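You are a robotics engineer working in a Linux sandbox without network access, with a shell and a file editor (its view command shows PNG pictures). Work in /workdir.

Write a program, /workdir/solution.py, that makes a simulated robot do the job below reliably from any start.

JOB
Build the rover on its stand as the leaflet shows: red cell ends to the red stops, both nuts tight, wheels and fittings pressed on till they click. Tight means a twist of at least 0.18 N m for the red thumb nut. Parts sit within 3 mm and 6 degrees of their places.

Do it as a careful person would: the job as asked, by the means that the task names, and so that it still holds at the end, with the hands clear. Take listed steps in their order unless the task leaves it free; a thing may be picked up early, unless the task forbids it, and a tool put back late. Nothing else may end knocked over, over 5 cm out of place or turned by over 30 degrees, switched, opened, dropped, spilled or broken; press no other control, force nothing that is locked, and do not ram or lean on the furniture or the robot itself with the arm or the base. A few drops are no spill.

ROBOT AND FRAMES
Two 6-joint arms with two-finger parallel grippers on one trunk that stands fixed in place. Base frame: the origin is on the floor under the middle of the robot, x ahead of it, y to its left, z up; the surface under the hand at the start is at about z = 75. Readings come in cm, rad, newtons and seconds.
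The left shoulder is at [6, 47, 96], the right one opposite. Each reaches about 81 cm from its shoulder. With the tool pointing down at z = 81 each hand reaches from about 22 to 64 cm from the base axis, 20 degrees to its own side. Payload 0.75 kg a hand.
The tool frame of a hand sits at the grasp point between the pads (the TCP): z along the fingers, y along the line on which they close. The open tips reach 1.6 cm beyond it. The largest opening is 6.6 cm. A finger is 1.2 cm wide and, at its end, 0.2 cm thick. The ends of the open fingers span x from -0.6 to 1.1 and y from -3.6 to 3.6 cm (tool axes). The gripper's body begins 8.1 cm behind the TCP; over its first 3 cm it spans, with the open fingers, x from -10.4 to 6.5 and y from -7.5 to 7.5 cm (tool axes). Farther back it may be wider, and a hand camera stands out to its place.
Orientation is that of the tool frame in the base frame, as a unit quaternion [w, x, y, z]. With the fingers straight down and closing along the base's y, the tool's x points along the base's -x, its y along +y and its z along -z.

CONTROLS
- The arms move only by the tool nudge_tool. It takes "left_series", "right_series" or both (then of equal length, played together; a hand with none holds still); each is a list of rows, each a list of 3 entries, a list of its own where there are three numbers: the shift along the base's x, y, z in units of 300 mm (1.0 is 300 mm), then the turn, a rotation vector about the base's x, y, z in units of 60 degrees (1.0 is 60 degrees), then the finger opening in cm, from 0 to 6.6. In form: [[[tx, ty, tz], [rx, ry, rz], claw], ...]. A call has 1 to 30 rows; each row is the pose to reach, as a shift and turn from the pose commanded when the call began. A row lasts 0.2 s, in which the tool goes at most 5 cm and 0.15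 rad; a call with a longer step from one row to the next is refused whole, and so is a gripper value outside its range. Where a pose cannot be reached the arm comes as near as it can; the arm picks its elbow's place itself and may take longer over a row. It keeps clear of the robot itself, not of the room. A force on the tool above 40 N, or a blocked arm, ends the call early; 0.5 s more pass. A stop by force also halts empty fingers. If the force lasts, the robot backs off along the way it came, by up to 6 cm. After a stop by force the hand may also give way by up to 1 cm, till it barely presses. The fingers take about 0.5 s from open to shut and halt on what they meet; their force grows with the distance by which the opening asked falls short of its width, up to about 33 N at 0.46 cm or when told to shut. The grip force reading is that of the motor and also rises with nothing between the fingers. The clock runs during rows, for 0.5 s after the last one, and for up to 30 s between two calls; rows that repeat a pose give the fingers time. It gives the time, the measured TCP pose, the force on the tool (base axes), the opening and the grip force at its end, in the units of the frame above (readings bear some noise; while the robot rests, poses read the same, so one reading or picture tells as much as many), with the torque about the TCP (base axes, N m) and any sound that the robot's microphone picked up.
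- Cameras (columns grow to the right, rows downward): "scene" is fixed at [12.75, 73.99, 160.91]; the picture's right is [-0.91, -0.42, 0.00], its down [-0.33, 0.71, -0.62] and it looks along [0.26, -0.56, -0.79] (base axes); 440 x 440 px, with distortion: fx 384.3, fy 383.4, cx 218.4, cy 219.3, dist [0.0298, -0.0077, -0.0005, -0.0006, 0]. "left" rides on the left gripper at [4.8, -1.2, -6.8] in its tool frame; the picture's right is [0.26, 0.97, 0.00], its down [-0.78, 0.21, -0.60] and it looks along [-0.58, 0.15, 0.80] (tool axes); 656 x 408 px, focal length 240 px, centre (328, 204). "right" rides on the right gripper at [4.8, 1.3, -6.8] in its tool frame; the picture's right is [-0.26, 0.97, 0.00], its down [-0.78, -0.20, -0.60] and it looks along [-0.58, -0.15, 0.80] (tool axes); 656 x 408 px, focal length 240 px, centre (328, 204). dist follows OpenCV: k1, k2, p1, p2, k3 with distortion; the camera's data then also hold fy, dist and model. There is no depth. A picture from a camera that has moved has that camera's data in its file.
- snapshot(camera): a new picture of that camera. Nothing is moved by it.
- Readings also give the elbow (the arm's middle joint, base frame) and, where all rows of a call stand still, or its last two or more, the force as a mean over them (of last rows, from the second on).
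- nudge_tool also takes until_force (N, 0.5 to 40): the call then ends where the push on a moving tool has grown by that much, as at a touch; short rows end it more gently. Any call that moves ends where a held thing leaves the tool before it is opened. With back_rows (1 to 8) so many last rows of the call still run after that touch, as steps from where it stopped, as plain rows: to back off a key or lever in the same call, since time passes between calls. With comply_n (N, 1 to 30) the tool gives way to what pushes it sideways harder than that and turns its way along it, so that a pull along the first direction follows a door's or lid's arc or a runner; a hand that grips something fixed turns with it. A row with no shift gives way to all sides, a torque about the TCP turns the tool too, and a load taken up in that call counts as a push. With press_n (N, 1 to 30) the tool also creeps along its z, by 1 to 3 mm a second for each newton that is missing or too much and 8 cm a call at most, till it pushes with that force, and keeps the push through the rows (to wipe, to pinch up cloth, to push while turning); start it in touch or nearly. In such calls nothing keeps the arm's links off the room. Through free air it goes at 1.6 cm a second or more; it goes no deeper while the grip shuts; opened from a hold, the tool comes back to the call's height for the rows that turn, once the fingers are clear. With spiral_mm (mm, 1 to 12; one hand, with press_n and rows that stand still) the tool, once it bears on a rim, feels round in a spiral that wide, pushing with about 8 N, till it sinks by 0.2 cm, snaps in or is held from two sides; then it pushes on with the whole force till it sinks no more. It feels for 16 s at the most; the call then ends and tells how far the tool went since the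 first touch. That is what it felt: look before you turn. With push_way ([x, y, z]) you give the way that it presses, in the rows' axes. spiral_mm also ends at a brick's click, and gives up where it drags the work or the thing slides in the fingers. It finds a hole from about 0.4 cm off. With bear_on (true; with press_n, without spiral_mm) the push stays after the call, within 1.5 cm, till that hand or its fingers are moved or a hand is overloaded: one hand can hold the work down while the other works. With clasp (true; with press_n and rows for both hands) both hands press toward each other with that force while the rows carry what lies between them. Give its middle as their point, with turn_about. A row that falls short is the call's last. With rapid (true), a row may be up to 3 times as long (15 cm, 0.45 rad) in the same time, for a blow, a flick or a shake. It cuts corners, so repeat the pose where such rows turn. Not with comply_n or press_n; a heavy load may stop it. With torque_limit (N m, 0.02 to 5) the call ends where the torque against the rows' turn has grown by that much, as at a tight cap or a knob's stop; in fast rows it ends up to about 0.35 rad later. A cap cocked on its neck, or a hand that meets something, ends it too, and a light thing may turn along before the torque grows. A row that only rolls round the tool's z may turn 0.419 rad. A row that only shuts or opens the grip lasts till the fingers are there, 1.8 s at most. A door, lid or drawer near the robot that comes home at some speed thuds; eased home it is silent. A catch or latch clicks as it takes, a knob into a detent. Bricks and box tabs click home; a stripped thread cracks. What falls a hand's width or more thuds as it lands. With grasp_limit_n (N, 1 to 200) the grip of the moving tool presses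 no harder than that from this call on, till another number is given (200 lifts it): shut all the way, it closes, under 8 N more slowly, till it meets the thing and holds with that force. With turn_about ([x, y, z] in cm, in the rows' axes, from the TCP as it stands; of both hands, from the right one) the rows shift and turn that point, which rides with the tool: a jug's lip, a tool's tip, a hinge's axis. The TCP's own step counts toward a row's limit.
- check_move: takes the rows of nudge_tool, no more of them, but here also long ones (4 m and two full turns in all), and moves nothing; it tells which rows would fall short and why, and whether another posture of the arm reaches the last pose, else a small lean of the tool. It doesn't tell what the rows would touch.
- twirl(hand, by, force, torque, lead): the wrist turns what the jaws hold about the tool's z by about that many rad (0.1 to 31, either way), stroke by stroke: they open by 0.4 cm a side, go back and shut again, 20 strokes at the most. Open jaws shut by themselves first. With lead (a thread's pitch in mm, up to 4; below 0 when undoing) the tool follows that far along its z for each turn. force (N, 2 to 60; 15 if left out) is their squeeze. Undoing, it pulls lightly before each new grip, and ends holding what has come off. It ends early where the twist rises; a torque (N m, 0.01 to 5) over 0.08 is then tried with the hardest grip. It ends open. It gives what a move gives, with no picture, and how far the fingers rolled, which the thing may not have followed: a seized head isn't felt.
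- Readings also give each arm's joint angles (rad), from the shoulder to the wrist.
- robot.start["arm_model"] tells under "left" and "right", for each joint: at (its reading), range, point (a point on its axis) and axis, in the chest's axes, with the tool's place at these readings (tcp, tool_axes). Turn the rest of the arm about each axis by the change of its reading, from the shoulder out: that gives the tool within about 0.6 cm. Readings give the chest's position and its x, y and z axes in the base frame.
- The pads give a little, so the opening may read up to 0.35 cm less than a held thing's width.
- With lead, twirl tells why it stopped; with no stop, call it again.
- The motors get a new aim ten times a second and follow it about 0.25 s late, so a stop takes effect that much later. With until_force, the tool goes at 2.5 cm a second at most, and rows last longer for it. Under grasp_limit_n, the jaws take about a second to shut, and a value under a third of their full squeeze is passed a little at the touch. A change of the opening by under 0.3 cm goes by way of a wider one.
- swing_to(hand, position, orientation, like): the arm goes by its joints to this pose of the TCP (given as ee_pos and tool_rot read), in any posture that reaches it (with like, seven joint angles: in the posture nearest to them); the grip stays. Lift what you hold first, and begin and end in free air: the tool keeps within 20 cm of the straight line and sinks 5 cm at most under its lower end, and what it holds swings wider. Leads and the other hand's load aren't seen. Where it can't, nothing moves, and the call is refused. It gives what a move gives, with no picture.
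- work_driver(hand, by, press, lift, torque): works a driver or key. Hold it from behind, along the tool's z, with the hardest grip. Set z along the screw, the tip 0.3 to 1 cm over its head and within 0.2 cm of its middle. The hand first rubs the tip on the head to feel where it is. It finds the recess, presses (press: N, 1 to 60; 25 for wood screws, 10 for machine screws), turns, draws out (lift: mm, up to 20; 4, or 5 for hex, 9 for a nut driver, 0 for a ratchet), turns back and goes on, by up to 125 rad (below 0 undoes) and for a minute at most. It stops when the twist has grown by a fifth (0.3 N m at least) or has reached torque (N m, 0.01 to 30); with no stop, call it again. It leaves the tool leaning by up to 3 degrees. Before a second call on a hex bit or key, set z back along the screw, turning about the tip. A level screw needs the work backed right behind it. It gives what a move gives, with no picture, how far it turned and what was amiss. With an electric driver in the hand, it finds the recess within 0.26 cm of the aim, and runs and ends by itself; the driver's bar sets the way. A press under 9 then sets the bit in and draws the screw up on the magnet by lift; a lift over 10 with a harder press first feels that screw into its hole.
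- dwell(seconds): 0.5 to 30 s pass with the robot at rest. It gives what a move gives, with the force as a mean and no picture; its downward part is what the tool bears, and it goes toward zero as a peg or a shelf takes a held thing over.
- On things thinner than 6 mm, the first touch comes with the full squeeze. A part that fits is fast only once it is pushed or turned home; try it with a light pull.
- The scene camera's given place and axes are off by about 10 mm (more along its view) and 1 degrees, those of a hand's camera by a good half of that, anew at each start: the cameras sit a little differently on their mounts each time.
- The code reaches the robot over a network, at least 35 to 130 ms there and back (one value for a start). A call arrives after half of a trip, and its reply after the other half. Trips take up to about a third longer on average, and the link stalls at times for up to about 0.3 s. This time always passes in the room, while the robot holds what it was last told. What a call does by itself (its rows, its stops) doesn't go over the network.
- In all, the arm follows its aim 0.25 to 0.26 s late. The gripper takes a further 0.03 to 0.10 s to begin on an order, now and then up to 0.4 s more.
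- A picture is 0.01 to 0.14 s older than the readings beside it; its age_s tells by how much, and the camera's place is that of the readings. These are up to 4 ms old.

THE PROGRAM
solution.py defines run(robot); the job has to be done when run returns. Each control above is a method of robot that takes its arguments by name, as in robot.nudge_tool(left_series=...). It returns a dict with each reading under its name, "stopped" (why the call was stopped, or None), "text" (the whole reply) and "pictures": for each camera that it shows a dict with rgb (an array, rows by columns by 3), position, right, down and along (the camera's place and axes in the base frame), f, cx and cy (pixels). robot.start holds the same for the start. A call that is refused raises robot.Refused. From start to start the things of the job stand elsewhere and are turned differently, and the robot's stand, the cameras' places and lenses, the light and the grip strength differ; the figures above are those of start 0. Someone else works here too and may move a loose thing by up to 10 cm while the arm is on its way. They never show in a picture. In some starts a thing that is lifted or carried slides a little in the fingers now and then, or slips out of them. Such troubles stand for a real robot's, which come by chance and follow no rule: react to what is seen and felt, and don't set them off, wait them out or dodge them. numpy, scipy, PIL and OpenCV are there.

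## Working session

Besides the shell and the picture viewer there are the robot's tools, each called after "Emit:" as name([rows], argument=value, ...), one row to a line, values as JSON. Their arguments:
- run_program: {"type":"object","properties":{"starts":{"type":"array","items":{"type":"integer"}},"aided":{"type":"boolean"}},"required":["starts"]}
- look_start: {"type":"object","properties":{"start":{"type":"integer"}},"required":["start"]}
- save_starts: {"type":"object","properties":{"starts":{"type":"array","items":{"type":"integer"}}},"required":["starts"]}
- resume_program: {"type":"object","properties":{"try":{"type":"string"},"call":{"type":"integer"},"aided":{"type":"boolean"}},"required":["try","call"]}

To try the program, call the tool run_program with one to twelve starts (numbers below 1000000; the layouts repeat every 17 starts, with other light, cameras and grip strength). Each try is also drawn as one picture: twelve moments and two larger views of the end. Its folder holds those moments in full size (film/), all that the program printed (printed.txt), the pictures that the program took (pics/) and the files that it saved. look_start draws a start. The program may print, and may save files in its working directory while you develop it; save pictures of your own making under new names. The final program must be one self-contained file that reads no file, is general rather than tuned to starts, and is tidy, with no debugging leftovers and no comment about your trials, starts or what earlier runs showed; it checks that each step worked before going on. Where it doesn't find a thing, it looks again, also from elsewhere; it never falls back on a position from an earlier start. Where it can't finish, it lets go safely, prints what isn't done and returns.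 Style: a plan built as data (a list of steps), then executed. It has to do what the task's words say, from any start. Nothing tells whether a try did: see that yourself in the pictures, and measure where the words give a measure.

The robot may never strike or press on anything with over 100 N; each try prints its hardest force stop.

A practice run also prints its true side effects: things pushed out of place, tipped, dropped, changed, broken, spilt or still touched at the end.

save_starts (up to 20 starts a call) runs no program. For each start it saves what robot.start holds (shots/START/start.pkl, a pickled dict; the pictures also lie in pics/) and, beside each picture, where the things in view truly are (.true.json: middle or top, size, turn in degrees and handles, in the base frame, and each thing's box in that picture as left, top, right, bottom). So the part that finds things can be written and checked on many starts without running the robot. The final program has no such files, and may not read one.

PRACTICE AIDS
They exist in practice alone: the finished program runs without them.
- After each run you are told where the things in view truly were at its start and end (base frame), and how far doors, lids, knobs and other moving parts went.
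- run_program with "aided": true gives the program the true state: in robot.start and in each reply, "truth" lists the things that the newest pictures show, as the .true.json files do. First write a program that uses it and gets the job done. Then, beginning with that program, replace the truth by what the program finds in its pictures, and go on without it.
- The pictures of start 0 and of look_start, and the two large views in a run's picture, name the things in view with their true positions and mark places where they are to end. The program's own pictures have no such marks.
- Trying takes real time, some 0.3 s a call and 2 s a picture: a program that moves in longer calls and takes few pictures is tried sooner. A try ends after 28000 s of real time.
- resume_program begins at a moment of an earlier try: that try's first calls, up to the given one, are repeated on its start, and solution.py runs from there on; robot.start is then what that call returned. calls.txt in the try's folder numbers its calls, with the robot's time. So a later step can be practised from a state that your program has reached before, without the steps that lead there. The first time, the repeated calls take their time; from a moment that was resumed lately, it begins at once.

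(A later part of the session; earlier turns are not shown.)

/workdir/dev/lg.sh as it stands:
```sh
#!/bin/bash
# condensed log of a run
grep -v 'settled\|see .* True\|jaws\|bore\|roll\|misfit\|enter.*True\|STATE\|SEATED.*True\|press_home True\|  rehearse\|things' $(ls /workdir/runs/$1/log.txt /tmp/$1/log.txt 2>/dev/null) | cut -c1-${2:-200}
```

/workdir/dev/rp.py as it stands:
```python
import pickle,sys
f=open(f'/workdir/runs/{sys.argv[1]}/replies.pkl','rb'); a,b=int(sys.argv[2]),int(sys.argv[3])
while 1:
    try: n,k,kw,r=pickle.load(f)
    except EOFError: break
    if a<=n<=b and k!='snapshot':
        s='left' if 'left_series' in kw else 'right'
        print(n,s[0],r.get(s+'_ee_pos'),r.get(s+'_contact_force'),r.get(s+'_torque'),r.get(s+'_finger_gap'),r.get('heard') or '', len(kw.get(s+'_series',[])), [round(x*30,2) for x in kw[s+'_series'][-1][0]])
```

```bash
cd /workdir && dev/lg.sh 032_start54 170 | awk -F'[][ ]' '$2<=600' | head -100
```

```text
[22 54s] burden 5.0 [48.26 15.28] 0
[22 54s] burden 4.6 [48.26 15.28] -180
[22 54s] route chassis [47.77 51.71 77.44] left grip 0 lean 0 relay None
[52 106s] route motor [43.43 -5.52 76.71] left grip 5 lean 25 relay None
[90 142s] route motor [49.   -5.46 76.47] left grip 4 lean 30 relay None
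[129 188s]   see motor False q0.53 sh0.88 n134 d [0. 0. 0.] [0. 0. 0.]
[129 188s]   see motor False q0.53 sh0.88 n135 d [0. 0. 0.] [0. 0. 0.]
[129 188s]   see motor False q0.54 sh0.88 n134 d [0. 0. 0.] [0. 0. 0.]
[133 192s] route motor [ 43.63 -14.77  76.58] right grip 0 lean 4 relay [43.5  -2.13 76.69]
[148 214s] route motor [43.66 -5.47 76.7 ] left grip 5 lean 24 relay None
[172 243s]   see motor False q0.53 sh1.00 n154 d [0. 0. 0.] [0. 0. 0.]
[174 245s]   see motor False q0.50 sh1.00 n155 d [0. 0. 0.] [0. 0. 0.]
[174 245s]   see motor False q0.48 sh1.00 n158 d [0. 0. 0.] [0. 0. 0.]
[174 245s]   see motor False q0.48 sh1.00 n164 d [0. 0. 0.] [0. 0. 0.]
[178 249s] route motor [ 48.98 -14.71  76.66] right grip 1 lean 10 relay [43.47 -7.33 76.69]
[197 280s] route motor [43.55 -4.01 76.51] left grip 2 lean 22 relay None
[221 310s]   see motor False q0.51 sh1.00 n139 d [0. 0. 0.] [0. 0. 0.]
[221 310s]   see motor False q0.53 sh1.00 n139 d [0. 0. 0.] [0. 0. 0.]
[221 310s]   see motor False q0.53 sh1.00 n176 d [0. 0. 0.] [0. 0. 0.]
[223 312s]   see motor False q0.52 sh1.00 n127 d [0. 0. 0.] [0. 0. 0.]
[225 313s]   see motor False q0.51 sh1.00 n142 d [0. 0. 0.] [0. 0. 0.]
[225 313s]   see motor False q0.52 sh1.00 n139 d [0. 0. 0.] [0. 0. 0.]
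[225 313s]   see motor False q0.51 sh1.00 n137 d [0. 0. 0.] [0. 0. 0.]
[227 314s]   see motor False q0.49 sh1.00 n145 d [0. 0. 0.] [0. 0. 0.]
[227 314s]   see motor False q0.47 sh1.00 n143 d [0. 0. 0.] [0. 0. 0.]
[227 314s]   see motor False q0.50 sh1.00 n143 d [0. 0. 0.] [0. 0. 0.]
[229 316s]   see motor False q0.50 sh1.00 n129 d [0. 0. 0.] [0. 0. 0.]
[229 316s]   see motor False q0.51 sh1.00 n139 d [0. 0. 0.] [0. 0. 0.]
[229 316s]   see motor False q0.52 sh1.00 n141 d [0. 0. 0.] [0. 0. 0.]
[233 320s] route cell [ 43.84 -23.81  76.27] right grip 1 lean 5 relay [43.47 -7.98 76.35]
[250 348s] route cell [43.48 -4.74 76.05] left grip 2 lean 18 relay None
[284 388s] route cell [ 49.34 -23.85  76.15] right grip 1 lean 18 relay [43.47 -7.98 76.35]
[300 416s] route cell [43.6  -4.64 76.14] left grip 2 lean 18 relay None
[330 452s] route board [33.41 19.78 76.02] left grip 37 lean 1 relay [32.  80.  75.2]
[348 491s] route bumper [33.31 51.43 76.64] left grip 1 lean 3 relay None
[360 510s]   see chassis False q0.04 sh0.54 n425 d [0. 0. 0.] [0. 0. 0.]
[360 510s]   see bumper False q0.55 sh0.95 n296 d [0. 0. 0.] [0. 0. 0.]
[360 510s]   see bumper False q0.55 sh0.95 n296 d [0. 0. 0.] [0. 0. 0.]
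[360 510s]   see bumper False q0.55 sh0.95 n295 d [0. 0. 0.] [0. 0. 0.]
[362 512s]   see chassis False q0.04 sh0.76 n506 d [0. 0. 0.] [0. 0. 0.]
[362 512s] TROUBLE fit the bumper the chassis isn't seen peek < approach < mount
[367 517s]   see chassis False q0.04 sh0.53 n428 d [0. 0. 0.] [0. 0. 0.]
[367 517s]   see bumper False q0.48 sh0.94 n294 d [0. 0. 0.] [0. 0. 0.]
[367 517s]   see bumper False q0.48 sh0.94 n294 d [0. 0. 0.] [0. 0. 0.]
[367 517s]   see bumper False q0.48 sh0.94 n294 d [0. 0. 0.] [0. 0. 0.]
[369 519s]   see chassis False q0.05 sh0.78 n492 d [0. 0. 0.] [0. 0. 0.]
[369 519s] TROUBLE fit the bumper the chassis isn't seen peek < approach < mount
[380 535s]   see chassis False q0.04 sh0.95 n967 d [0. 0. 0.] [0. 0. 0.]
[382 538s]   see chassis False q0.09 sh0.97 n950 d [0. 0. 0.] [0. 0. 0.]
[384 541s] route bumper [33.43 51.43 76.65] left grip 5 lean 14 relay None
[410 570s] press_home False
[410 570s] enter False
[428 586s] press_home False
[428 586s] enter False
[450 606s] press_home False
[450 606s] enter False
[476 629s] press_home False
[476 629s] enter False
[478 631s] TROUBLE fit the bumper the bumper doesn't go in insert < mount
[489 647s] route bumper [33.45 51.36 76.63] left grip 1 lean 2 relay None
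[512 672s]   see bumper False q0.53 sh0.91 n296 d [0. 0. 0.] [0. 0. 0.]
[512 672s]   see bumper False q0.53 sh0.91 n296 d [0. 0. 0.] [0. 0. 0.]
[512 672s]   see bumper False q0.53 sh0.91 n296 d [0. 0. 0.] [0. 0. 0.]
[515 676s]    ! nudge_tool None ['heard: snap']
[519 680s] route deck [51.23 31.43 77.69] left grip 10 lean 1 relay None
[550 714s]   rubbed 0.11 [-0.02 -0.15  0.36] [-0.1  0.1 -0.3] F [ 6.7 -3.7 -0.6] gap 2.52
[555 717s] route nut [29.66 27.02 75.76] left grip 0 lean 2 relay None
[565 736s]   see nut False q0.49 sh1.00 n124 d [0. 0. 0.] [0. 0. 0.]
[565 736s]   see nut False q0.49 sh1.00 n123 d [0. 0. 0.] [0. 0. 0.]
[565 736s]   see nut False q0.49 sh1.00 n123 d [0. 0. 0.] [0. 0. 0.]
[578 749s]   rubbed 0.11 [0.02 0.01 0.02] [ 0.  -0.2  0. ] F [ 6.2 -3.   2.7] gap 2.46
[579 749s]   see nut False q0.54 sh1.00 n124 d [0. 0. 0.] [0. 0. 0.]
[579 749s]   see nut False q0.54 sh1.00 n125 d [0. 0. 0.] [0. 0. 0.]
[579 749s]   see nut False q0.55 sh1.00 n125 d [0. 0. 0.] [0. 0. 0.]
[588 763s]   see deck False q0.07 sh0.90 n292 d [0. 0. 0.] [0. 0. 0.]
[590 765s]   see deck False q0.06 sh0.99 n361 d [0. 0. 0.] [0. 0. 0.]
[592 768s]   see deck False q0.05 sh1.00 n348 d [0. 0. 0.] [0. 0. 0.]
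[594 771s]   see deck False q0.06 sh1.00 n283 d [0. 0. 0.] [0. 0. 0.]
[594 771s] TROUBLE regroup the rover isn't where it was sight_rover < regroup
[598 774s]   see deck False q0.08 sh0.93 n306 d [0. 0. 0.] [0. 0. 0.]
  File "solution.py", line 2503, in attempt
    action(builder, *arguments); return True
    ~~~~~~^^^^^^^^^^^^^^^^^^^^^
  File "solution.py", line 2353, in regroup
    self.sight_rover()
    ~~~~~~~~~~~~~~~~^^
  File "solution.py", line 2129, in sight_rover
    raise Trouble("the rover isn't where it was")


Traceback (most recent call last):
  File "solution.py", line 2514, in run
    if not carry_out(b, step): print('FAILED', step[0]); break
           ~~~~~~~~~^^^^^^^^^
  File "solution.py", line 2410, in carry_out
    any(attempt(builder, "regroup", Builder.regroup, [number > 0]) for _ in range(3))
    ~~~^^^^^^^^^^^^^^^^^^^^^^^^^^^^^^^^^^^^^^^^^^^^^^^^^^^^^^^^^^^^^^^^^^^^^^^^^^^^^^
  File "solution.py", line 2410, in <genexpr>
    any(attempt(builder, "regroup", Builder.regroup, [number > 0]) for _ in range(3))
        ~~~~~~~^^^^^^^^^^^^^^^^^^^^^^^^^^^^^^^^^^^^^^^^^^^^^^^^^^^
```

View /workdir/runs/032_start54/film.png

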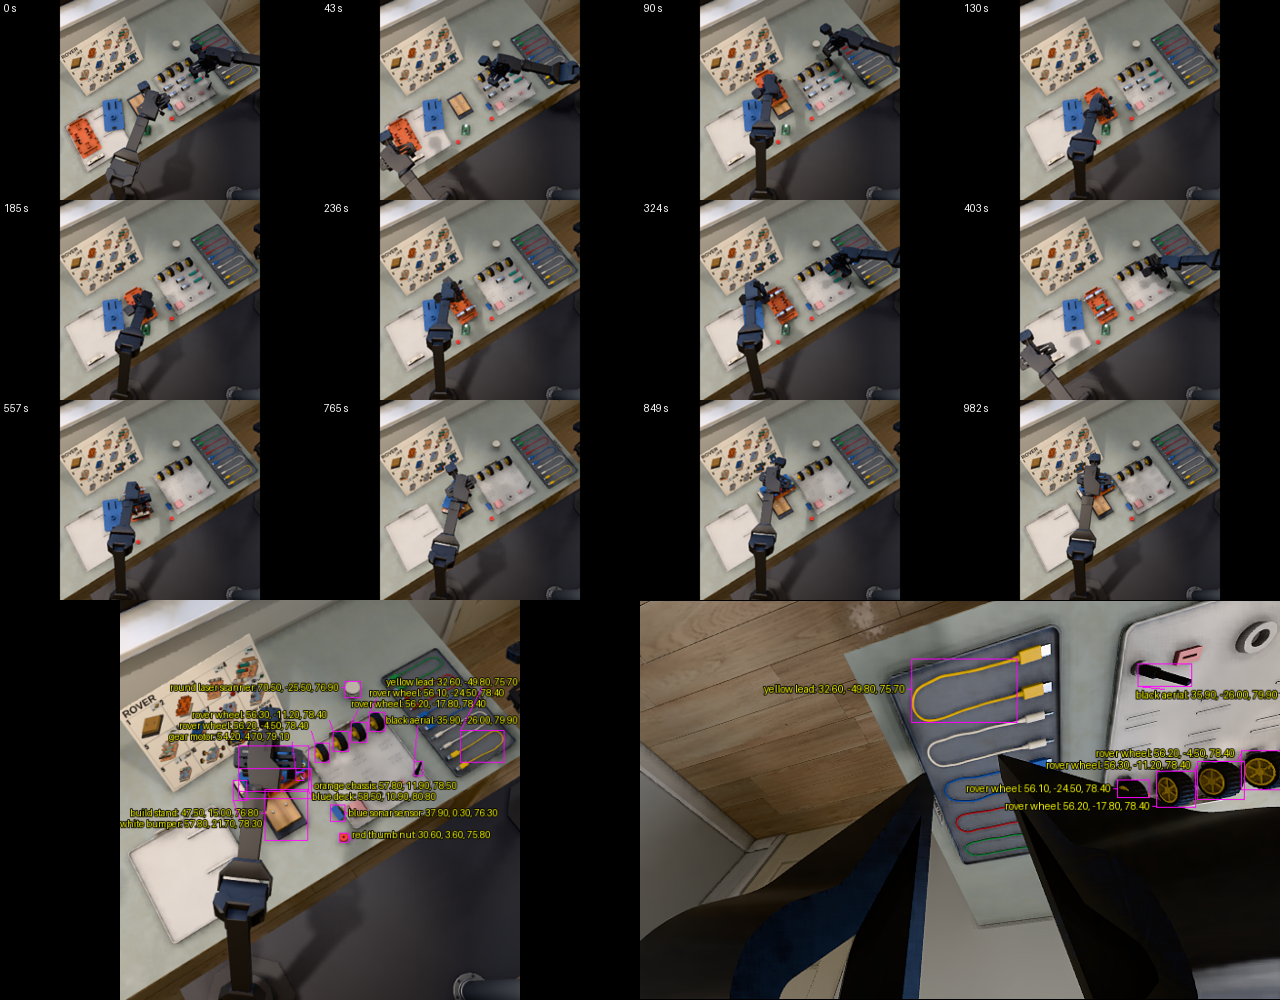

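```bash
cd /workdir && awk -F'[][ ]' '$2>=322 && $2<=400' runs/032_start54/log.txt | cut -c1-170; cat dev/show.py; ls runs/032_start54
```

```text
[322 445s]   see chassis True q1.05 sh0.59 n548 d [0.01 0.01 0.  ] [-0.  0.  0.]
[322 445s]   see cell True q0.61 sh1.00 n56 d [ 0.01 -0.01 -0.03] [0.3 0.4 0. ]
[322 445s]   misfit 1.16 0.14 0.6 off seat [0.05 0.13 1.16] [ 0.6 -0.  -0.1]
[323 446s]   bore [-0.16  0.08 -0.07] [0.1 0.  0.1] F [-1.7  1.6  0.7] gap 1.72
[324 446s]   see chassis True q1.06 sh0.61 n532 d [-0.    0.   -0.02] [-0.  0.  0.]
[324 446s]   see cell True q0.77 sh1.00 n120 d [-0.05  0.03  0.18] [-0.4 -2.6  0.1]
[324 446s]   misfit 0.72 0.15 2.5 off seat [-0.1   0.11  0.72] [-2.4 -0.  -0.2]
[325 448s]   bore [0.02 0.05 0.18] [ 0.  -0.2  0.1] F [ 2.  -1.3 -2.3] gap 1.72
[326 448s]   see chassis True q1.02 sh0.60 n533 d [-0.02 -0.01  0.  ] [0. 0. 0.]
[326 448s]   see cell True q0.85 sh1.00 n104 d [-0.02 -0.01  0.03] [ 0.1 -0.2 -0.1]
[326 448s]   misfit 0.04 0.09 0.2 off seat [0.04 0.08 0.04] [-0.1 -0.   0.1]
[326 448s] enter True
[328 450s]   jaws left (2.8,) gap 2.77
[330 452s]   see chassis True q1.03 sh0.76 n684 d [-0.    0.01  0.  ] [-0.1 -0.   0. ]
[330 452s]   see cell True q1.25 sh1.00 n100 d [ 0.   -0.09  0.17] [ 0.3 -0.4  0.4]
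[330 452s]   misfit -0.00 0.08 0.6 off seat [-0.05  0.06 -0.  ] [-0.5 -0.  -0.2]
[330 452s] SEATED rear cell True off seat [-0.05  0.06 -0.  ] [-0.5 -0.  -0.2]
[330 452s] STATE make room round the chassis
[330 452s]   rehearse sensor g6.0 h0.0; board g0.2 h10.0
[330 452s] route board [33.41 19.78 76.02] left grip 37 lean 1 relay [32.  80.  75.2]
[332 468s]   see board True q0.92 sh1.00 n243 d [-0.03 -0.01 -0.04] [ 0.6  0.2 -0. ]
[334 469s]   see board True q0.66 sh1.00 n287 d [-0.01  0.   -0.01] [-0.   0.1 -0. ]
[337 472s]   settled [-0.05  0.01  0.09] [-0.1 -0.1 -0.1] F [ 1.3 -2.  -1.5]
[338 474s]   settled [ 0.09 -0.02  0.01] [ 0.2 -0.1 -0. ] F [ 0.  -1.3  2.6]
[339 475s]   jaws left (0,) gap 4.68
[343 484s]   see board True q0.81 sh1.00 n327 d [-0.04 -0.03  0.  ] [-0.1  0.8  0.4]
[345 487s]   settled [-0.22  0.08 -0.04] [-0.1  0.2 -0.1] F [-0.9 -0.1 -1.1]
[346 489s]   bore [-0.03  0.04 -0.05] [-0.   0.1 -0.1] F [-1.  -1.6  6.5] gap 4.68
[347 490s]   jaws left (6.0,) gap 5.98
[348 491s] STATE fit the bumper
[348 491s] route bumper [33.31 51.43 76.64] left grip 1 lean 3 relay None
[351 498s]   see bumper True q1.05 sh1.00 n205 d [-0.05  0.03 -0.01] [-0.2  1.3 -0. ]
[353 500s]   see bumper True q0.87 sh1.00 n248 d [ 0.03  0.03 -0.  ] [0.  0.1 0. ]
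[354 501s]   settled [-0.05 -0.06  0.05] [-0.1 -0.3  0. ] F [ 0.2 -0.6  0.8]
[356 503s]   settled [-0.11  0.04 -0.09] [0.1 0.2 0.1] F [ 2.2  0.7 -1.7]
[357 504s]   jaws left (0,) gap 3.09
[360 510s]   see chassis False q0.04 sh0.54 n425 d [0. 0. 0.] [0. 0. 0.]
[360 510s]   see bumper False q0.55 sh0.95 n296 d [0. 0. 0.] [0. 0. 0.]
[360 510s]   see bumper False q0.55 sh0.95 n296 d [0. 0. 0.] [0. 0. 0.]
[360 510s]   see bumper False q0.55 sh0.95 n295 d [0. 0. 0.] [0. 0. 0.]
[360 510s]   see bumper True q0.55 sh0.95 n296 d [-0.03 -0.06 -0.05] [-0.1  0.3  0. ]
[362 512s]   see chassis False q0.04 sh0.76 n506 d [0. 0. 0.] [0. 0. 0.]
[362 512s]   see bumper True q0.78 sh0.94 n292 d [-0.   -0.01  0.01] [ 0.1  0.  -0. ]
[362 512s] TROUBLE fit the bumper the chassis isn't seen peek < approach < mount
[367 517s]   see chassis False q0.04 sh0.53 n428 d [0. 0. 0.] [0. 0. 0.]
[367 517s]   see bumper False q0.48 sh0.94 n294 d [0. 0. 0.] [0. 0. 0.]
[367 517s]   see bumper False q0.48 sh0.94 n294 d [0. 0. 0.] [0. 0. 0.]
[367 517s]   see bumper False q0.48 sh0.94 n294 d [0. 0. 0.] [0. 0. 0.]
[367 517s]   see bumper True q0.48 sh0.94 n294 d [-0. -0. -0.] [-0. -0.  0.]
[369 519s]   see chassis False q0.05 sh0.78 n492 d [0. 0. 0.] [0. 0. 0.]
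[369 519s]   see bumper True q0.70 sh0.94 n296 d [0. 0. 0.] [ 0.1  0.  -0. ]
[369 519s] TROUBLE fit the bumper the chassis isn't seen peek < approach < mount
[373 525s]   see bumper True q0.57 sh0.94 n296 d [0. 0. 0.] [-0.   0.2 -0. ]
[374 526s]   settled [-0.12 -0.07  0.  ] [-0.1  0.1  0. ] F [ 0.2 -0.2  0.7]
[375 528s]   bore [-0.12  0.02 -0.21] [0.1 0.2 0.6] F [-1.4  0.1 11.3] gap 3.09
[376 530s]   jaws left (4.36,) gap 4.39
[380 535s]   see chassis False q0.04 sh0.95 n967 d [0. 0. 0.] [0. 0. 0.]
[382 538s]   see chassis False q0.09 sh0.97 n950 d [0. 0. 0.] [0. 0. 0.]
[384 541s]   see chassis True q0.80 sh0.99 n936 d [ 0.26  2.08 -0.43] [10.   1.7 14.9]
[384 541s] route bumper [33.43 51.43 76.65] left grip 5 lean 14 relay None
[386 545s]   see bumper True q1.33 sh1.00 n177 d [-0.09  0.02  0.06] [-0.5 -1.  -0.1]
[388 546s]   see bumper True q1.38 sh1.00 n226 d [ 0.03 -0.   -0.03] [0.2 0.4 0.1]
[390 549s]   settled [-0.07 -0.07  0.05] [ 0.3 -0.  -0.2] F [ 3.3  0.1 -1.6]
[391 550s]   settled [-0.03  0.13 -0.02] [-0.3  0.1 -0.1] F [ 0.5 -0.2  1.4]
[392 552s]   jaws left (0,) gap 3.07
[395 557s]   see chassis True q0.68 sh0.56 n402 d [-0.01  0.09 -0.11] [ 0.2 -0.1  0. ]
[395 557s]   see bumper True q1.38 sh0.88 n258 d [ 0.03 -0.17 -0.03] [ 0.5 -0.3 -0. ]
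[397 558s]   see chassis True q0.60 sh0.52 n325 d [ 0.02  0.01 -0.04] [0.2 0.  0. ]
[397 558s]   see bumper True q1.30 sh0.87 n256 d [ 0. -0.  0.] [0.  0.1 0. ]
[399 560s]   see chassis True q0.58 sh0.51 n315 d [ 0.01 -0.   -0.02] [0.1 0.  0. ]
[399 560s]   see bumper True q1.32 sh0.87 n252 d [ 0. -0.  0.] [0. 0. 0.]
# show.py run call [call...] : the pictures of those calls with the fits made in them
exec(open('/workdir/dev/tools.py').read())
def stream(p):
    with open(p,'rb') as f:
        while True:
            try: yield pickle.load(f)
            except EOFError: return
def getview(run,c,V={}):
    if run not in V: V[run]={v[0]:v for v in stream(f'/workdir/runs/{run}/views.pkl')}
    c=min(V[run],key=lambda k:abs(k-c)); _,side,png,cam,tool,gap=V[run][c]
    v=View(dict(rgb=cv2.imdecode(png,1),f=240.2,cx=328,cy=204),cam); v.blockers=placed(fingers(gap)+knuckles(gap),tool); v.tool=tool; v.call=c; v.gap=gap
    return v
KINDS={k.name:k for k in list(globals().values()) if isinstance(k,Kind)}
if __name__=='__main__':
    run=sys.argv[1]; F=pickle.load(open(f'/workdir/runs/{run}/fits.pkl','rb')); ims=[]
    for a in sys.argv[2:]:
        raw=a[-1]=='.'; a=a.strip('.'); c,_,only=a.partition(':'); v=getview(run,int(c))
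        last={f[1]+str(np.round(f[3][:3,3]/2)):f for f in F if f[0]==v.call}
        S=[s for f in last.values() if only in f[1] for s in placed(KINDS[f[1]].solids,v.camera@f[3])]
        O=[s for f in last.values() if only not in f[1] for s in placed(KINDS[f[1]].solids,v.camera@f[3])]
        ims.append(draw(v,S or [box((0,1),(0,1),(0,1),'red')],O,scale=520 if only else 0.8,crop=None if only else [0,0,656,408],text=str(v.call),raw=raw))
    montage(ims,2 if len(ims)<5 else 3)
calls.txt
film
film.png
fits.pkl
log.txt
pics
printed.txt
replies.pkl
solution.py
state_0.pkl
state_133.pkl
state_178.pkl
state_22.pkl
state_233.pkl
state_284.pkl
state_330.pkl
state_348.pkl
state_519.pkl
state_52.pkl
state_555.pkl
state_579.pkl
state_90.pkl
views.pkl
```

```bash
cd /workdir && python dev/show.py 032_start54 330. 332. 334. 360. && python dev/rp.py 032_start54 329 360
```

```text
329 l [49.43, 16.65, 84.16] [1.3, -0.3, -0.8] [0.0, -0.02, 0.0] 2.77  5 [0.36, 1.4, 5.24]
331 l [32.08, 20.4, 84.48] [2.3, -2.5, -1.4] [0.01, 0.04, 0.03] 6.61  21 [-18.16, 3.71, -1.16]
333 l [31.78, 20.53, 80.61] [0.2, -0.9, 0.7] [0.09, 0.03, 0.04] 6.61  4 [-0.03, 0.52, -4.76]
335 l [31.93, 20.46, 79.33] [-1.7, 2.2, 0.2] [0.08, 0.05, 0.0] 6.01  2 [0.52, -0.36, -0.99]
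336 l [32.06, 20.52, 79.28] [1.5, -1.6, -2.1] [0.03, 0.07, -0.02] 6.01  2 [-0.27, 0.16, 0.4]
337 l [31.99, 20.57, 79.2] [1.3, -2.0, -1.5] [0.05, 0.02, -0.01] 6.01  2 [-0.08, -0.02, 0.01]
338 l [31.82, 20.58, 77.29] [0.0, -1.3, 2.6] [0.05, -0.03, 0.02] 6.01  4 [-0.22, 0.17, -2.62]
339 l [31.83, 20.59, 77.27] [-0.3, -0.7, 5.4] [-0.13, 0.07, 0.04] 4.68  1 [0.0, 0.0, 0.0]
340 l [31.79, 20.74, 80.41] [0.0, -0.9, -4.7] [-0.05, 0.1, -0.03] 4.68  4 [0.5, -0.4, 4.41]
341 l [43.3, 63.68, 82.79] [-1.9, -0.4, -0.1] [0.02, -0.05, -0.09] 4.68  22 [11.21, 43.87, 1.37]
342 l [32.81, 79.65, 80.76] [0.5, 0.1, 1.2] [-0.04, 0.04, 0.01] 4.68  12 [-10.81, 15.83, -2.32]
344 l [33.65, 79.41, 78.74] [-2.1, -2.4, 0.0] [-0.06, -0.02, -0.01] 4.68  3 [1.26, -0.01, -1.74]
345 l [33.61, 79.4, 78.75] [-0.9, -0.1, -1.1] [0.01, -0.03, 0.03] 4.68  2 [-0.58, 0.17, 0.27]
346 l [33.43, 79.44, 77.37] [-1.0, -1.6, 6.5] [0.04, -0.01, 0.04] 4.68  6 [-0.29, -0.22, -1.99]
347 l [33.47, 79.45, 77.39] [-0.8, -0.4, -0.6] [0.02, -0.03, 0.0] 5.98  1 [0.0, 0.0, 0.0]
348 l [33.43, 79.38, 81.63] [-0.6, 0.6, -1.1] [0.04, -0.07, 0.0] 5.98  4 [0.86, 0.17, 5.77]
349 l [34.52, 54.01, 85.94] [2.8, 0.3, -0.4] [-0.03, 0.05, 0.06] 6.58  22 [0.59, -26.0, 3.15]
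350 l [33.05, 51.3, 86.05] [1.5, 1.1, -0.9] [0.03, -0.02, -0.04] 6.58  6 [-1.46, -2.79, 0.03]
352 l [33.32, 51.19, 82.23] [0.0, -0.7, 0.8] [-0.01, 0.06, 0.04] 5.68  4 [0.14, -0.09, -4.12]
354 l [33.37, 51.28, 80.8] [0.2, -0.6, 0.8] [0.0, 0.04, -0.04] 4.36  2 [-0.02, 0.29, -1.42]
355 l [33.49, 51.3, 78.92] [0.1, 0.7, 0.7] [-0.03, 0.05, 0.0] 4.36  4 [0.07, -0.17, -1.94]
356 l [33.45, 51.15, 78.96] [2.2, 0.7, -1.7] [-0.04, 0.04, 0.0] 4.36  2 [0.2, -0.02, 0.42]
357 l [33.47, 51.14, 78.97] [1.0, 1.5, 1.9] [0.17, -0.02, 0.02] 3.09  1 [0.0, 0.0, 0.0]
358 l [33.33, 51.18, 82.36] [-0.3, 0.3, -2.5] [-0.02, -0.06, -0.03] 3.09  4 [0.47, 0.1, 3.79]
359 l [37.12, 14.82, 85.69] [1.3, -0.6, 1.2] [0.04, 0.06, -0.04] 3.09  17 [3.11, -36.54, 2.71]
```

View /workdir/v.png

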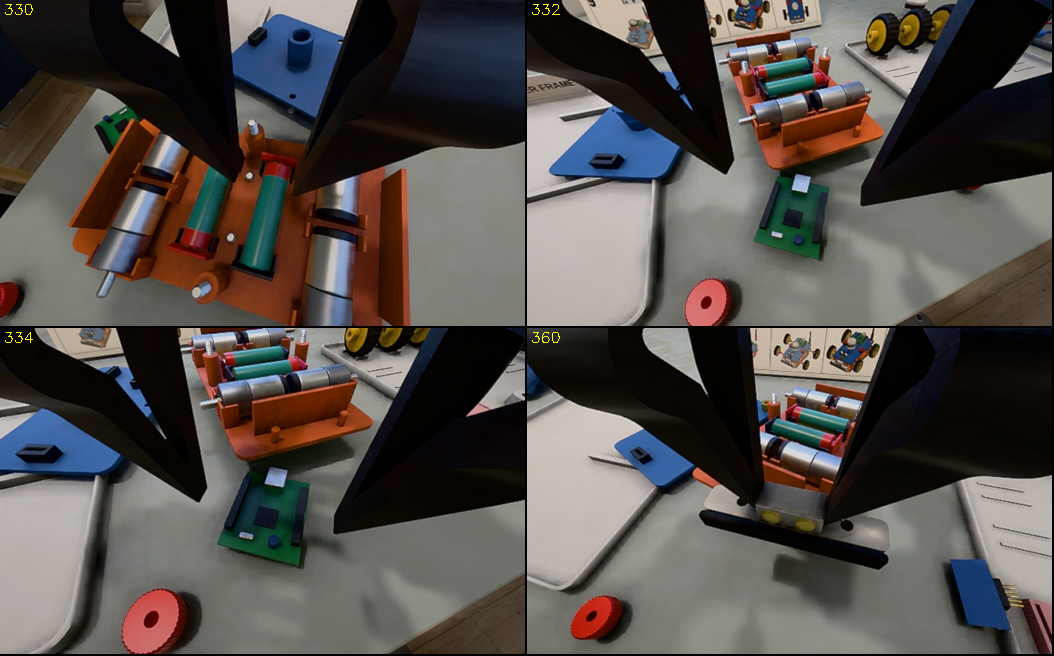

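```bash
cd /workdir && grep -m3 'rehearse' runs/032_start54/log.txt | cut -c1-200; echo; dev/lg.sh 032_start57 150 | awk -F'[][ ]' '$2<=900' | grep -v 'see motor\|see nut' | head -90
```

```text
[22 54s]   rehearse sensor g6.3 h0.0
[22 54s]   rehearse sensor g6.0 h0.0
[22 54s]   rehearse sensor g6.0 h0.0

[24 58s] burden 17.2 [54.73 16.8 ] 80
[24 58s] burden 23.2 [54.73 16.8 ] -100
[24 58s] burden 1.1 [51.33 18.9 ] 100
[24 58s] burden 0.8 [51.33 18.9 ] -80
[24 58s] burden 1.9 [50.74 16.92] 100
[24 58s] burden 0.9 [50.74 16.92] -80
[24 58s] burden 5.1 [52.61 18.11] 100
[24 58s] burden 1.6 [52.61 18.11] -80
[24 58s] route stand [54.73 16.8  76.79] left grip 5 lean 8 relay None
[57 123s] drawn [ 0.03 -0.1  -0.05 -0.    0.    0.03] [-3.43  2.2   0.05] 18
[57 123s] route chassis [46.9  51.7  77.55] left grip 6 lean 0 relay None
[87 163s]   rubbed 0.11 [ 0.06 -0.03  0.03] [ 0.1 -0.1  0. ] F [-0.6  1.3  4.1] gap 3.25
[92 166s] route motor [42.61 -5.34 76.47] left grip 5 lean 21 relay None
[119 208s]   rubbed 0.11 [ 0.33 -0.34  0.55] [-0.9 -0.8  0. ] F [ 4.  -2.  -0.5] gap 2.37
[125 214s]   rubbed 0.11 [ 0.05 -0.04 -0.06] [-0.3  0.1  0.1] F [1.2 0.5 6.5] gap 2.37
[126 214s] enter False
[148 231s] route motor [48.06 -5.33 76.56] left grip 4 lean 28 relay None
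[194 274s] route motor [ 42.72 -14.64  76.49] left grip 8 lean 40 relay None
[234 314s] route motor [ 48.   -14.62  76.65] right grip 0 lean 14 relay [42.59 -7.15 76.69]
[253 344s] route motor [42.61 -3.75 76.76] left grip 2 lean 24 relay None
[286 388s]   rubbed 0.11 [-0.14 -0.15  0.1 ] [-0.   0.1 -0.2] F [ 4.6 -0.8  4.4] gap 2.37
[291 392s] route cell [ 42.57 -23.77  76.21] right grip 0 lean 10 relay [42.62 -1.3  76.35]
[307 418s] route cell [42.69 -4.46 76.43] left grip 5 lean 22 relay None
[342 462s] route cell [ 47.98 -23.86  76.17] right grip 1 lean 11 relay [42.58 -7.8  76.35]
[360 494s] route cell [42.76 -4.52 76.37] left grip 2 lean 23 relay None
[393 536s] route bumper [44.74 62.16 76.51] left grip 4 lean 13 relay None
[397 546s]   see bumper False q0.54 sh1.00 n219 d [0. 0. 0.] [0. 0. 0.]
[397 546s] relocate bumper False [44.74 62.14 76.47]
[421 575s]   rubbed 0.11 [ 0.04 -0.09  0.36] [-0.4 -0.2  0.2] F [ 5.5 -4.4 -0.6] gap 3.1
[424 578s]    ! nudge_tool None ['heard: snap']
[428 581s] route deck [47.89 37.77 77.82] left grip 0 lean 0 relay None
[460 620s]   see chassis False q0.21 sh0.85 n239 d [0. 0. 0.] [0. 0. 0.]
[460 620s] route nut [27.07 45.62 75.87] left grip 0 lean 0 relay None
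[485 653s]   rubbed 0.11 [0.02 0.05 0.02] [-0.  -0.  -0.1] F [ 4.5 -2.7  1.2] gap 2.46
[612 878s] route nut [31.94 16.33 75.81] left grip 0 lean 0 relay None
[632 905s]   rubbed 0.11 [ 0.04 -0.    0.03] [-0.2 -0.2  0.3] F [0.  1.3 8.9] gap 2.47
[750 1120s] route sensor [ 36.33 -32.28  75.64] right grip 39 lean 21 relay [42.6  -6.7  76.19]
[768 1155s] route sensor [42.72 -4.98 76.36] left grip 25 lean 48 relay None
[799 1199s]    ! nudge_tool None ['heard: snap']
[803 1203s] route board [ 69.9  -22.66  76.02] right grip 8 lean 29 relay [30.   7.  75.2]
[805 1213s]   see board False q0.41 sh1.00 n227 d [0. 0. 0.] [0. 0. 0.]
[805 1213s] relocate board False [ 69.9  -22.66  76.02]
[805 1213s]   see board False q0.41 sh1.00 n227 d [0. 0. 0.] [0. 0. 0.]
[807 1215s]   see board False q0.39 sh1.00 n174 d [0. 0. 0.] [0. 0. 0.]
[807 1215s] relocate board False [ 69.9  -22.66  76.02]
[809 1219s] route board [ 69.68 -22.64  76.14] right grip 8 lean 29 relay [30.   7.  75.2]
[811 1228s]   see board False q0.38 sh1.00 n230 d [0. 0. 0.] [0. 0. 0.]
[811 1228s] relocate board False [ 69.68 -22.64  76.14]
[811 1228s]   see board False q0.38 sh1.00 n230 d [0. 0. 0.] [0. 0. 0.]
[814 1236s] route board [ 69.73 -22.63  76.13] right grip 8 lean 29 relay [30.   7.  75.2]
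[816 1245s]   see board False q0.40 sh1.00 n226 d [0. 0. 0.] [0. 0. 0.]
[816 1245s] relocate board False [ 69.73 -22.63  76.13]
[816 1245s]   see board False q0.40 sh1.00 n226 d [0. 0. 0.] [0. 0. 0.]
[818 1248s]   see board False q0.54 sh1.00 n155 d [0. 0. 0.] [0. 0. 0.]
[818 1248s] relocate board False [ 69.63 -22.64  76.16]
[820 1250s]   see board False q0.43 sh1.00 n235 d [0. 0. 0.] [0. 0. 0.]
[820 1250s] relocate board False [ 69.63 -22.64  76.16]
[822 1253s]   see board False q0.39 sh1.00 n174 d [0. 0. 0.] [0. 0. 0.]
[822 1253s] relocate board False [ 69.63 -22.64  76.16]
[824 1256s]   see board False q0.62 sh1.00 n160 d [0. 0. 0.] [0. 0. 0.]
[824 1256s] relocate board False [ 69.52 -22.68  76.23]
[826 1261s] route board [ 69.55 -22.68  76.22] right grip 8 lean 29 relay [30.   7.  75.2]
[828 1270s]   see board False q0.42 sh1.00 n227 d [0. 0. 0.] [0. 0. 0.]
[828 1270s] relocate board False [ 69.55 -22.68  76.22]
[828 1270s]   see board False q0.42 sh1.00 n227 d [0. 0. 0.] [0. 0. 0.]
[830 1273s]   see board False q0.52 sh1.00 n155 d [0. 0. 0.] [0. 0. 0.]
[830 1273s] relocate board False [ 69.52 -22.68  76.22]
[832 1275s]   see board False q0.43 sh1.00 n222 d [0. 0. 0.] [0. 0. 0.]
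[832 1275s] relocate board False [ 69.52 -22.68  76.22]
[834 1278s]   see board False q0.53 sh1.00 n195 d [0. 0. 0.] [0. 0. 0.]
[834 1278s] relocate board False [ 69.52 -22.68  76.22]
[836 1281s]   see board False q0.67 sh1.00 n158 d [0. 0. 0.] [0. 0. 0.]
[836 1281s] relocate board False [ 69.48 -22.7   76.25]
[838 1286s] route board [ 69.52 -22.7   76.23] right grip 8 lean 29 relay [30.   7.  75.2]
[840 1296s]   see board False q0.39 sh1.00 n226 d [0. 0. 0.] [0. 0. 0.]
[840 1296s] relocate board False [ 69.52 -22.7   76.23]
[840 1296s]   see board False q0.39 sh1.00 n226 d [0. 0. 0.] [0. 0. 0.]
[842 1298s]   see board False q0.54 sh1.00 n155 d [0. 0. 0.] [0. 0. 0.]
[842 1298s] relocate board False [ 69.51 -22.69  76.22]
[844 1301s]   see board False q0.42 sh1.00 n228 d [0. 0. 0.] [0. 0. 0.]
[844 1301s] relocate board False [ 69.51 -22.69  76.22]
[846 1303s]   see board False q0.51 sh1.00 n196 d [0. 0. 0.] [0. 0. 0.]
[846 1303s] relocate board False [ 69.51 -22.69  76.22]
[848 1307s]   see board False q0.69 sh1.00 n158 d [0. 0. 0.] [0. 0. 0.]
[848 1307s] relocate board False [ 69.48 -22.71  76.24]
[850 1311s] route board [ 69.48 -22.71  76.25] right grip 8 lean 29 relay [30.   7.  75.2]
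[852 1320s]   see board False q0.41 sh1.00 n226 d [0. 0. 0.] [0. 0. 0.]
[852 1320s] relocate board False [ 69.48 -22.71  76.25]
[852 1320s]   see board False q0.41 sh1.00 n226 d [0. 0. 0.] [0. 0. 0.]
[854 1323s]   see board False q0.55 sh1.00 n155 d [0. 0. 0.] [0. 0. 0.]
```

```bash
cd /workdir && dev/lg.sh 032_start64 170 | grep -v 'see motor' | head -70; grep things runs/032_start64/log.txt
```

```text
[22 55s] burden 4.6 [47.76 29.58] 180
[22 55s] burden 4.6 [47.76 29.58] -0
[22 55s] route chassis [45.79 67.24 77.51] left grip 0 lean 0 relay None
[48 115s]   rubbed 0.11 [0.18 0.11 0.06] [-0.1 -0.1  0.1] F [-6.1  1.1  5.7] gap 3.27
[53 119s] route motor [43.47  8.64 76.57] left grip 0 lean 2 relay None
[83 155s] route motor [48.89  8.66 76.55] left grip 0 lean 13 relay None
[113 189s] route motor [43.49 -0.51 76.5 ] left grip 1 lean 18 relay None
[143 227s] route motor [48.84 -0.5  76.55] left grip 5 lean 25 relay None
[171 260s] route cell [43.51 -9.46 76.12] left grip 9 lean 30 relay None
[198 292s] route cell [48.97 -9.47 76.06] right grip 0 lean 10 relay [43.43 -2.95 76.35]
[216 325s] route cell [43.94  0.42 76.64] left grip 0 lean 24 relay None
[261 380s] route bumper [31.41 64.78 76.71] left grip 0 lean 1 relay None
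[276 414s]   see bumper False q0.34 sh0.90 n168 d [0. 0. 0.] [0. 0. 0.]
[276 414s]   see bumper False q0.34 sh0.90 n169 d [0. 0. 0.] [0. 0. 0.]
[276 414s]   see bumper False q0.36 sh0.90 n160 d [0. 0. 0.] [0. 0. 0.]
[278 416s]   see bumper False q0.41 sh0.74 n158 d [0. 0. 0.] [0. 0. 0.]
[278 416s]   see bumper False q0.40 sh0.74 n158 d [0. 0. 0.] [0. 0. 0.]
[278 416s]   see bumper False q0.41 sh0.74 n158 d [0. 0. 0.] [0. 0. 0.]
[281 419s]   see bumper False q0.40 sh0.61 n158 d [0. 0. 0.] [0. 0. 0.]
[281 419s]   see bumper False q0.40 sh0.61 n159 d [0. 0. 0.] [0. 0. 0.]
[281 419s]   see bumper False q0.40 sh0.61 n159 d [0. 0. 0.] [0. 0. 0.]
[283 420s]   see bumper None q0.40 sh0.48 n123 d [0. 0. 0.] [0. 0. 0.]
[283 420s]   see bumper None q0.40 sh0.48 n123 d [0. 0. 0.] [0. 0. 0.]
[283 420s]   see bumper None q0.40 sh0.48 n121 d [0. 0. 0.] [0. 0. 0.]
[284 422s]    ! nudge_tool None ['heard: snap']
[288 425s] route deck [48.97 53.88 77.8 ] left grip 0 lean 0 relay None
[319 463s] route nut [33.64 37.07 75.76] left grip 0 lean 1 relay None
[343 497s]   rubbed 0.11 [ 0.11 -0.14  0.  ] [-0.1  0.1  0.3] F [-4.2  2.7  4.6] gap 2.47
[456 717s] route nut [58.76 40.27 75.71] left grip 6 lean 24 relay None
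[461 729s]   see nut False q0.00 sh1.00 n93 d [0. 0. 0.] [0. 0. 0.]
[461 729s] relocate nut True [61.95 33.59 75.87]
[461 729s] TROUBLE fit the right nut no grip takes the nut to its place route < fetch < mount
[470 746s] relocate nut True [61.89 33.57 75.83]
[470 746s] TROUBLE fit the right nut no grip takes the nut to its place route < fetch < mount
[476 755s]   see nut False q0.55 sh0.93 n117 d [0. 0. 0.] [0. 0. 0.]
[476 755s] relocate nut True [61.87 33.6  75.84]
[476 755s] TROUBLE fit the right nut no grip takes the nut to its place route < fetch < mount
[482 766s]   see nut None q0.53 sh0.43 n54 d [0. 0. 0.] [0. 0. 0.]
[482 766s] relocate nut True [61.88 33.62 75.84]
[482 766s] TROUBLE fit the right nut no grip takes the nut to its place route < fetch < mount
[488 775s] relocate nut True [62.01 33.56 75.8 ]
[488 775s] TROUBLE fit the right nut no grip takes the nut to its place route < fetch < mount
[494 784s] relocate nut True [61.92 33.56 75.82]
[494 784s] TROUBLE fit the right nut no grip takes the nut to its place route < fetch < mount
[500 795s] END real 1387s
[22 55s] things stand 5.5 [47.8 29.6 76.8]; chassis 3.5 [45.8 67.2 77.5]; deck 3.7 [49.1 53.8 77.8]; board 3.1 [48.3 18.8 76. ]; nut 2.9 [58.9 40.2 75.8]; nut 5.1 [33.8 37.1 75.8]; bumper 2.4 [31.6 64.8 76.7]; motor 4.7 [43.5 -0.5 76.5]; lidar 4.3 [31.5 12.4 77.3]; wheel 4.8 [55.9 -3.3 78.4]; wheel 4.4 [55.9  3.4 78.4]; motor 3.2 [49.   8.6 76.6]; motor 4.0 [43.6  8.6 76.6]; motor 3.2 [48.9 -0.6 76.6]; wheel 3.7 [55.9 10.1 78.4]; sensor 3.1 [ 31.2 -11.5  76.4]; antenna 4.1 [ 35.7 -11.5  79.9]; wheel 3.9 [ 55.8 -10.   78.5]; cell 3.8 [43.6 -9.5 76.2]; cell 3.6 [49.  -9.6 76.1]
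```

```bash
cd /workdir && cat src/g_planner.py
```

```text
# ---------------------------------------------------------------- grips, and room for the hand

X, Y, Z = np.eye(3)
SPINS = np.array([rot_z(k * PI / 20) for k in range(40)])


@functools.cache
def hand_shape(gap):
    solids = fingers(gap) + knuckles(gap) + HAND_BODY
    return np.array([s.planes for s in solids]), np.concatenate([s.corners for s in solids])


def clearance(tool, gap, points):
    """How far some points are from the fingers and from the rest of the hand."""
    local = (points - tool[:3, 3]) @ tool[:3, :3]
    local = local[(np.abs(local[:, :2]) < (13, 10)).all(1) & (local[:, 2] < 3.5) & (local[:, 2] > -26)]
    planes = hand_shape(round(gap, 1))[0]
    distance = (local @ planes[..., :3].reshape(-1, 3).T + planes[..., 3].ravel()).reshape(-1, len(planes), 6).max(2)
    return distance[:, :2].min(initial=2), distance[:, 2:].min(initial=2.5)


def headroom(tools, gap):
    """How high the fingers and the rest of the hand are over the table."""
    heights = tools[..., 2, :3] @ hand_shape(round(gap, 1))[1].T + tools[..., 2, 3:] - TABLE
    return heights[..., :16].min(-1), heights[..., 16:].min(-1)


def crowding(finger_room, body_room):
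    cost = 2 * ramp(finger_room, 0.35, 0) ** 2 + 3 * ramp(body_room, 2.2, 0.4) ** 2
    return np.where((finger_room > 0) & (body_room > 0.4), cost, np.inf)


class Grip:
    """A way to hold a thing: the tool's pose in the thing's frame, the thing's width there and the opening before."""

    def __init__(self, tool, width, opening, cost):
        self.tool, self.width, self.opening, self.cost = tool, width, opening, cost


def grips(point, closing, approach, width, depth, leans=(0, 15, -15, 30, -30), room=0.6, cost=0.0, tip=TIP):
    """Grips whose tips pass a point by some depth, leaning about the line on which they close."""
    out = []
    for lean, sign in itertools.product(leans, SIGNS):
        y, z = sign * np.array(closing, float), turn(np.array(closing) * lean * DEG) @ approach
        tool = pose(point + depth * z, np.array([np.cross(y, z), y, z]).T) @ pose(-tip)
        out.append(Grip(tool, width, min(width + 2 * room, WIDEST), cost + (lean / 40) ** 2))
    return out


WIDE = (0, 15, -15, 30, -30, 42, -42)
# By its top end the antenna is offered to the other hand.
OFFER = grips((0, 0, 7.0), Y, -Z, 0.7, 0.45, (-55,), 0.9)[0]
HAND = Kind("hand", 0, fingers(OFFER.width) + knuckles(OFFER.width) + HAND_BODY, "black", 1, [])
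GRIPS = {
    STAND: grips((0, 0, 0.45), Y, -Z, 5.15, 0.33, (0, 8, -8), 0.55),
    CHASSIS: [g for s in SIGNS for g in grips((6.2 * s, 0, 1.35), X, -Z, 3.3, 0, (0, 15, -15), 0.3)],
    MOTOR: grips((0, 0, 2.6), Y, X, 2.44, 0.5, WIDE, 0.45) + grips((0, 0, 2.6), Y, Z, 2.44, 0.5, (45, -45), cost=1)[:2]
    + grips((0, 0, 3.6), Y, -Z, 2.5, 0.5, (45,), cost=1),
    CELL: grips((0, 0, 3.25), Y, X, 1.8, 0.4, WIDE, 0.5) + grips((0, 0, 3.6), Y, -Z, 1.8, 0.4, (45,), cost=1),
    BUMPER: grips((0.15, 0, 1.95), Y, -Z, 3.16, 0, WIDE + (52, -52)),
    DECK: [g for a in range(0, 180, 30) for g in grips((2.4, 0, 1.5), rot_z(a * DEG)[:3, 0], -Z, 2.56, 0.3)],
    NUT: grips((0, 0, 1.0), Y, -Z, 2.55, 0.3, (0, 12, -12, 24, -24, 40, -40, 49, -49), tip=TIP * Z),
    SENSOR: grips((-0.54, 0, 2.15), Y, -Z, 4.5, 0.55, (0, 20, -20, 35, 45, 55, 70, 90, 135, -70, -90, -110), 0.45)
    + grips((-0.54, 0, 2.45), Y, -Z, 4.5, 0.45, (-42, -48, -52), 0.45, -1)
    + grips((-0.54, 0, 1.6), Y, -Z, 4.5, 0.35, (-123, -132, -141), 0.45, -8)
    + [g for s in SIGNS for g in grips((-0.54, 1.75 * s, 2.15), Z, X, 2.1, 0.5, s * np.array([0, -20, -33, -42, -50]), cost=1.5)]
    + [g for s in SIGNS for g in grips((-0.54, 0, 2.15), unit([0, 4.5, 2.1 * s]), X, 4.9, 0.5, (42, -42, 50.5, -50.5), cost=3)],
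    BOARD: [g for x in (0, -1.5, 1.5) for g in grips((x, 0, 1.19), Y, -Z, 4.8, 0.45, WIDE + (49, -49), cost=abs(x) / 2)]
    + grips((0, 0, 1.19), X, -Z, 6.0, 0.45, WIDE, cost=4),
    ANTENNA: grips((0, 0, 2.5), Y, -Z, 1.2, 0.4, WIDE + (55, -55, 70, -70), 0.8) + [OFFER],
    LIDAR: grips((0, 0, 2.0), Y, -Z, 4.76, 0.45, WIDE + (50, -50)),
    WHEEL: grips((0, 0, 2.3), Y, X, 5.88, 0.4, (0, 8, -8, 15, -15, 22, -22, 30, -30, 42, -42, 55, -55, 90, -90))
    + grips((-2.55, 0, 2.3), Z, X, 2.2, 0.55, (0, 20, -20, 40, -40), 0.5, 0.8),
}


def hand_poses(arm, kind, where, obstacles, run_up=None):
    """For each grip on a thing at some pose, the least cost of holding it there, and the tool's pose for that."""
    spins, out = SPINS if kind.round else SPINS[:1], []
    for grip in GRIPS[kind]:
        tools = where @ spins @ grip.tool
        back = tools.copy()
        back[:, :3, 3] -= 3.5 * tools[:, :3, 2] if run_up is None else run_up
        costs = strain(arm.tool.joints_for(tools)) + 0.3 * strain(arm.tool.joints_for(back)) + grip.cost / 2
        costs += 2.5 * (1 + tools[:, 2, 2]) + crowding(*headroom(tools, grip.opening))
        costs += 1.5 * ramp(unit(tools[:, :3, :3] @ (arm.mount[:3, 3] - TIP))[:, 2], 0.6, 0.1)
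        best = np.inf, None
        for k in np.argsort(costs):
            if costs[k] >= best[0]:
                break
            room = np.minimum(clearance(tools[k], grip.opening, obstacles), clearance(back[k], grip.opening, obstacles))
            if run_up is None and 0 < room[0] and room[1] <= 0.4:
                steeper = tools[k], tools[k] @ shift(z=-2), shift(z=2) @ back[k]
                room = np.min([clearance(tool, grip.opening, obstacles) for tool in steeper], 0)
            if costs[k] + crowding(*room) < best[0]:
                best = costs[k] + crowding(*room), tools[k]
        out.append(best)
    return np.array([cost for cost, _ in out]), [tool for _, tool in out]


def joint_way(arm, postures):
    """Rows along straight lines of the joints, from the present posture through some others."""
    path = [arm.joints]
    for posture in postures:
        start = path[-1]
        tools = [arm.linkage.tool(start + (posture - start) * share) for share in np.linspace(0, 1, 7)]
        steps = np.array([step_between(a, b) for a, b in zip(tools, tools[1:])])
        count = int(6 * max(np.linalg.norm(steps[:, :3], axis=1).max() / 4.2, np.linalg.norm(steps[:, 3:], axis=1).max() / 0.13)) + 1
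        path += [start + (posture - start) * (k + 1) / count for k in range(count)]
    return np.array(path[1:-1] + [path[-1] + (path[-2] - path[-1]) * share for share in (0.4, 0.1, 0)])


def way_room(arm, path, obstacles, tree):
    """For each posture on a path, how far the hand and what it holds stay from everything else."""
    rooms = []
    for posture in path:
        tool = arm.tool.pose_at(posture)
        room = min(*clearance(tool, max(arm.gap, arm.claw), obstacles), *headroom(tool, WIDEST))
        if arm.held is not None:
            load = carry(tool @ arm.held.local, arm.held.kind.coarse)
            room = min(room, load[:, 2].min() - TABLE - 0.8, tree.query(load, distance_upper_bound=2.5)[0].min() - 0.4)
        rooms.append(room)
    return np.array(rooms)


def plan_way(arm, target, obstacles):
    """A path of postures to a tool pose that keeps clear of some points, over them if need be."""
    goal, tree, best = arm.tool.joints_for(target), cKDTree(obstacles), (-np.inf, None)
    needed = min(1.9, *way_room(arm, [arm.joints, goal], obstacles, tree) - 0.1)
    inward = unit((arm.linkage.shoulder - (target[:3, 3] + arm.pose[:3, 3]) / 2) * [1, 1, 0])
    for rise, pull in ((0, 0), (2, 0), (5, 0), (9, 0), (5, 6), (13, 6), (9, 13), (16, 13)):
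        level = max(target[2, 3], arm.pose[2, 3]) + rise
        vias = []
        for end in (arm.pose, target) if rise else ():
            for extra in (0, 2, 4, 7, 10):
                via = arm.tool.joints_for(pose((pull + extra) * inward + (level - end[2, 3]) * UP) @ end)
                if np.isfinite(strain(via)):
                    vias.append(via)
                    break
        path = joint_way(arm, vias + [goal])
        fine = np.concatenate([path, (path + np.r_[[arm.joints], path[:-1]]) / 2])
        room = way_room(arm, fine, obstacles, tree).min()
        if room >= needed:
            return path
        best = max(best, (room, path), key=lambda entry: entry[0])
    if best[0] < min(needed, 0.5):
        raise Trouble("no clear way for the hand")
    return best[1]
```

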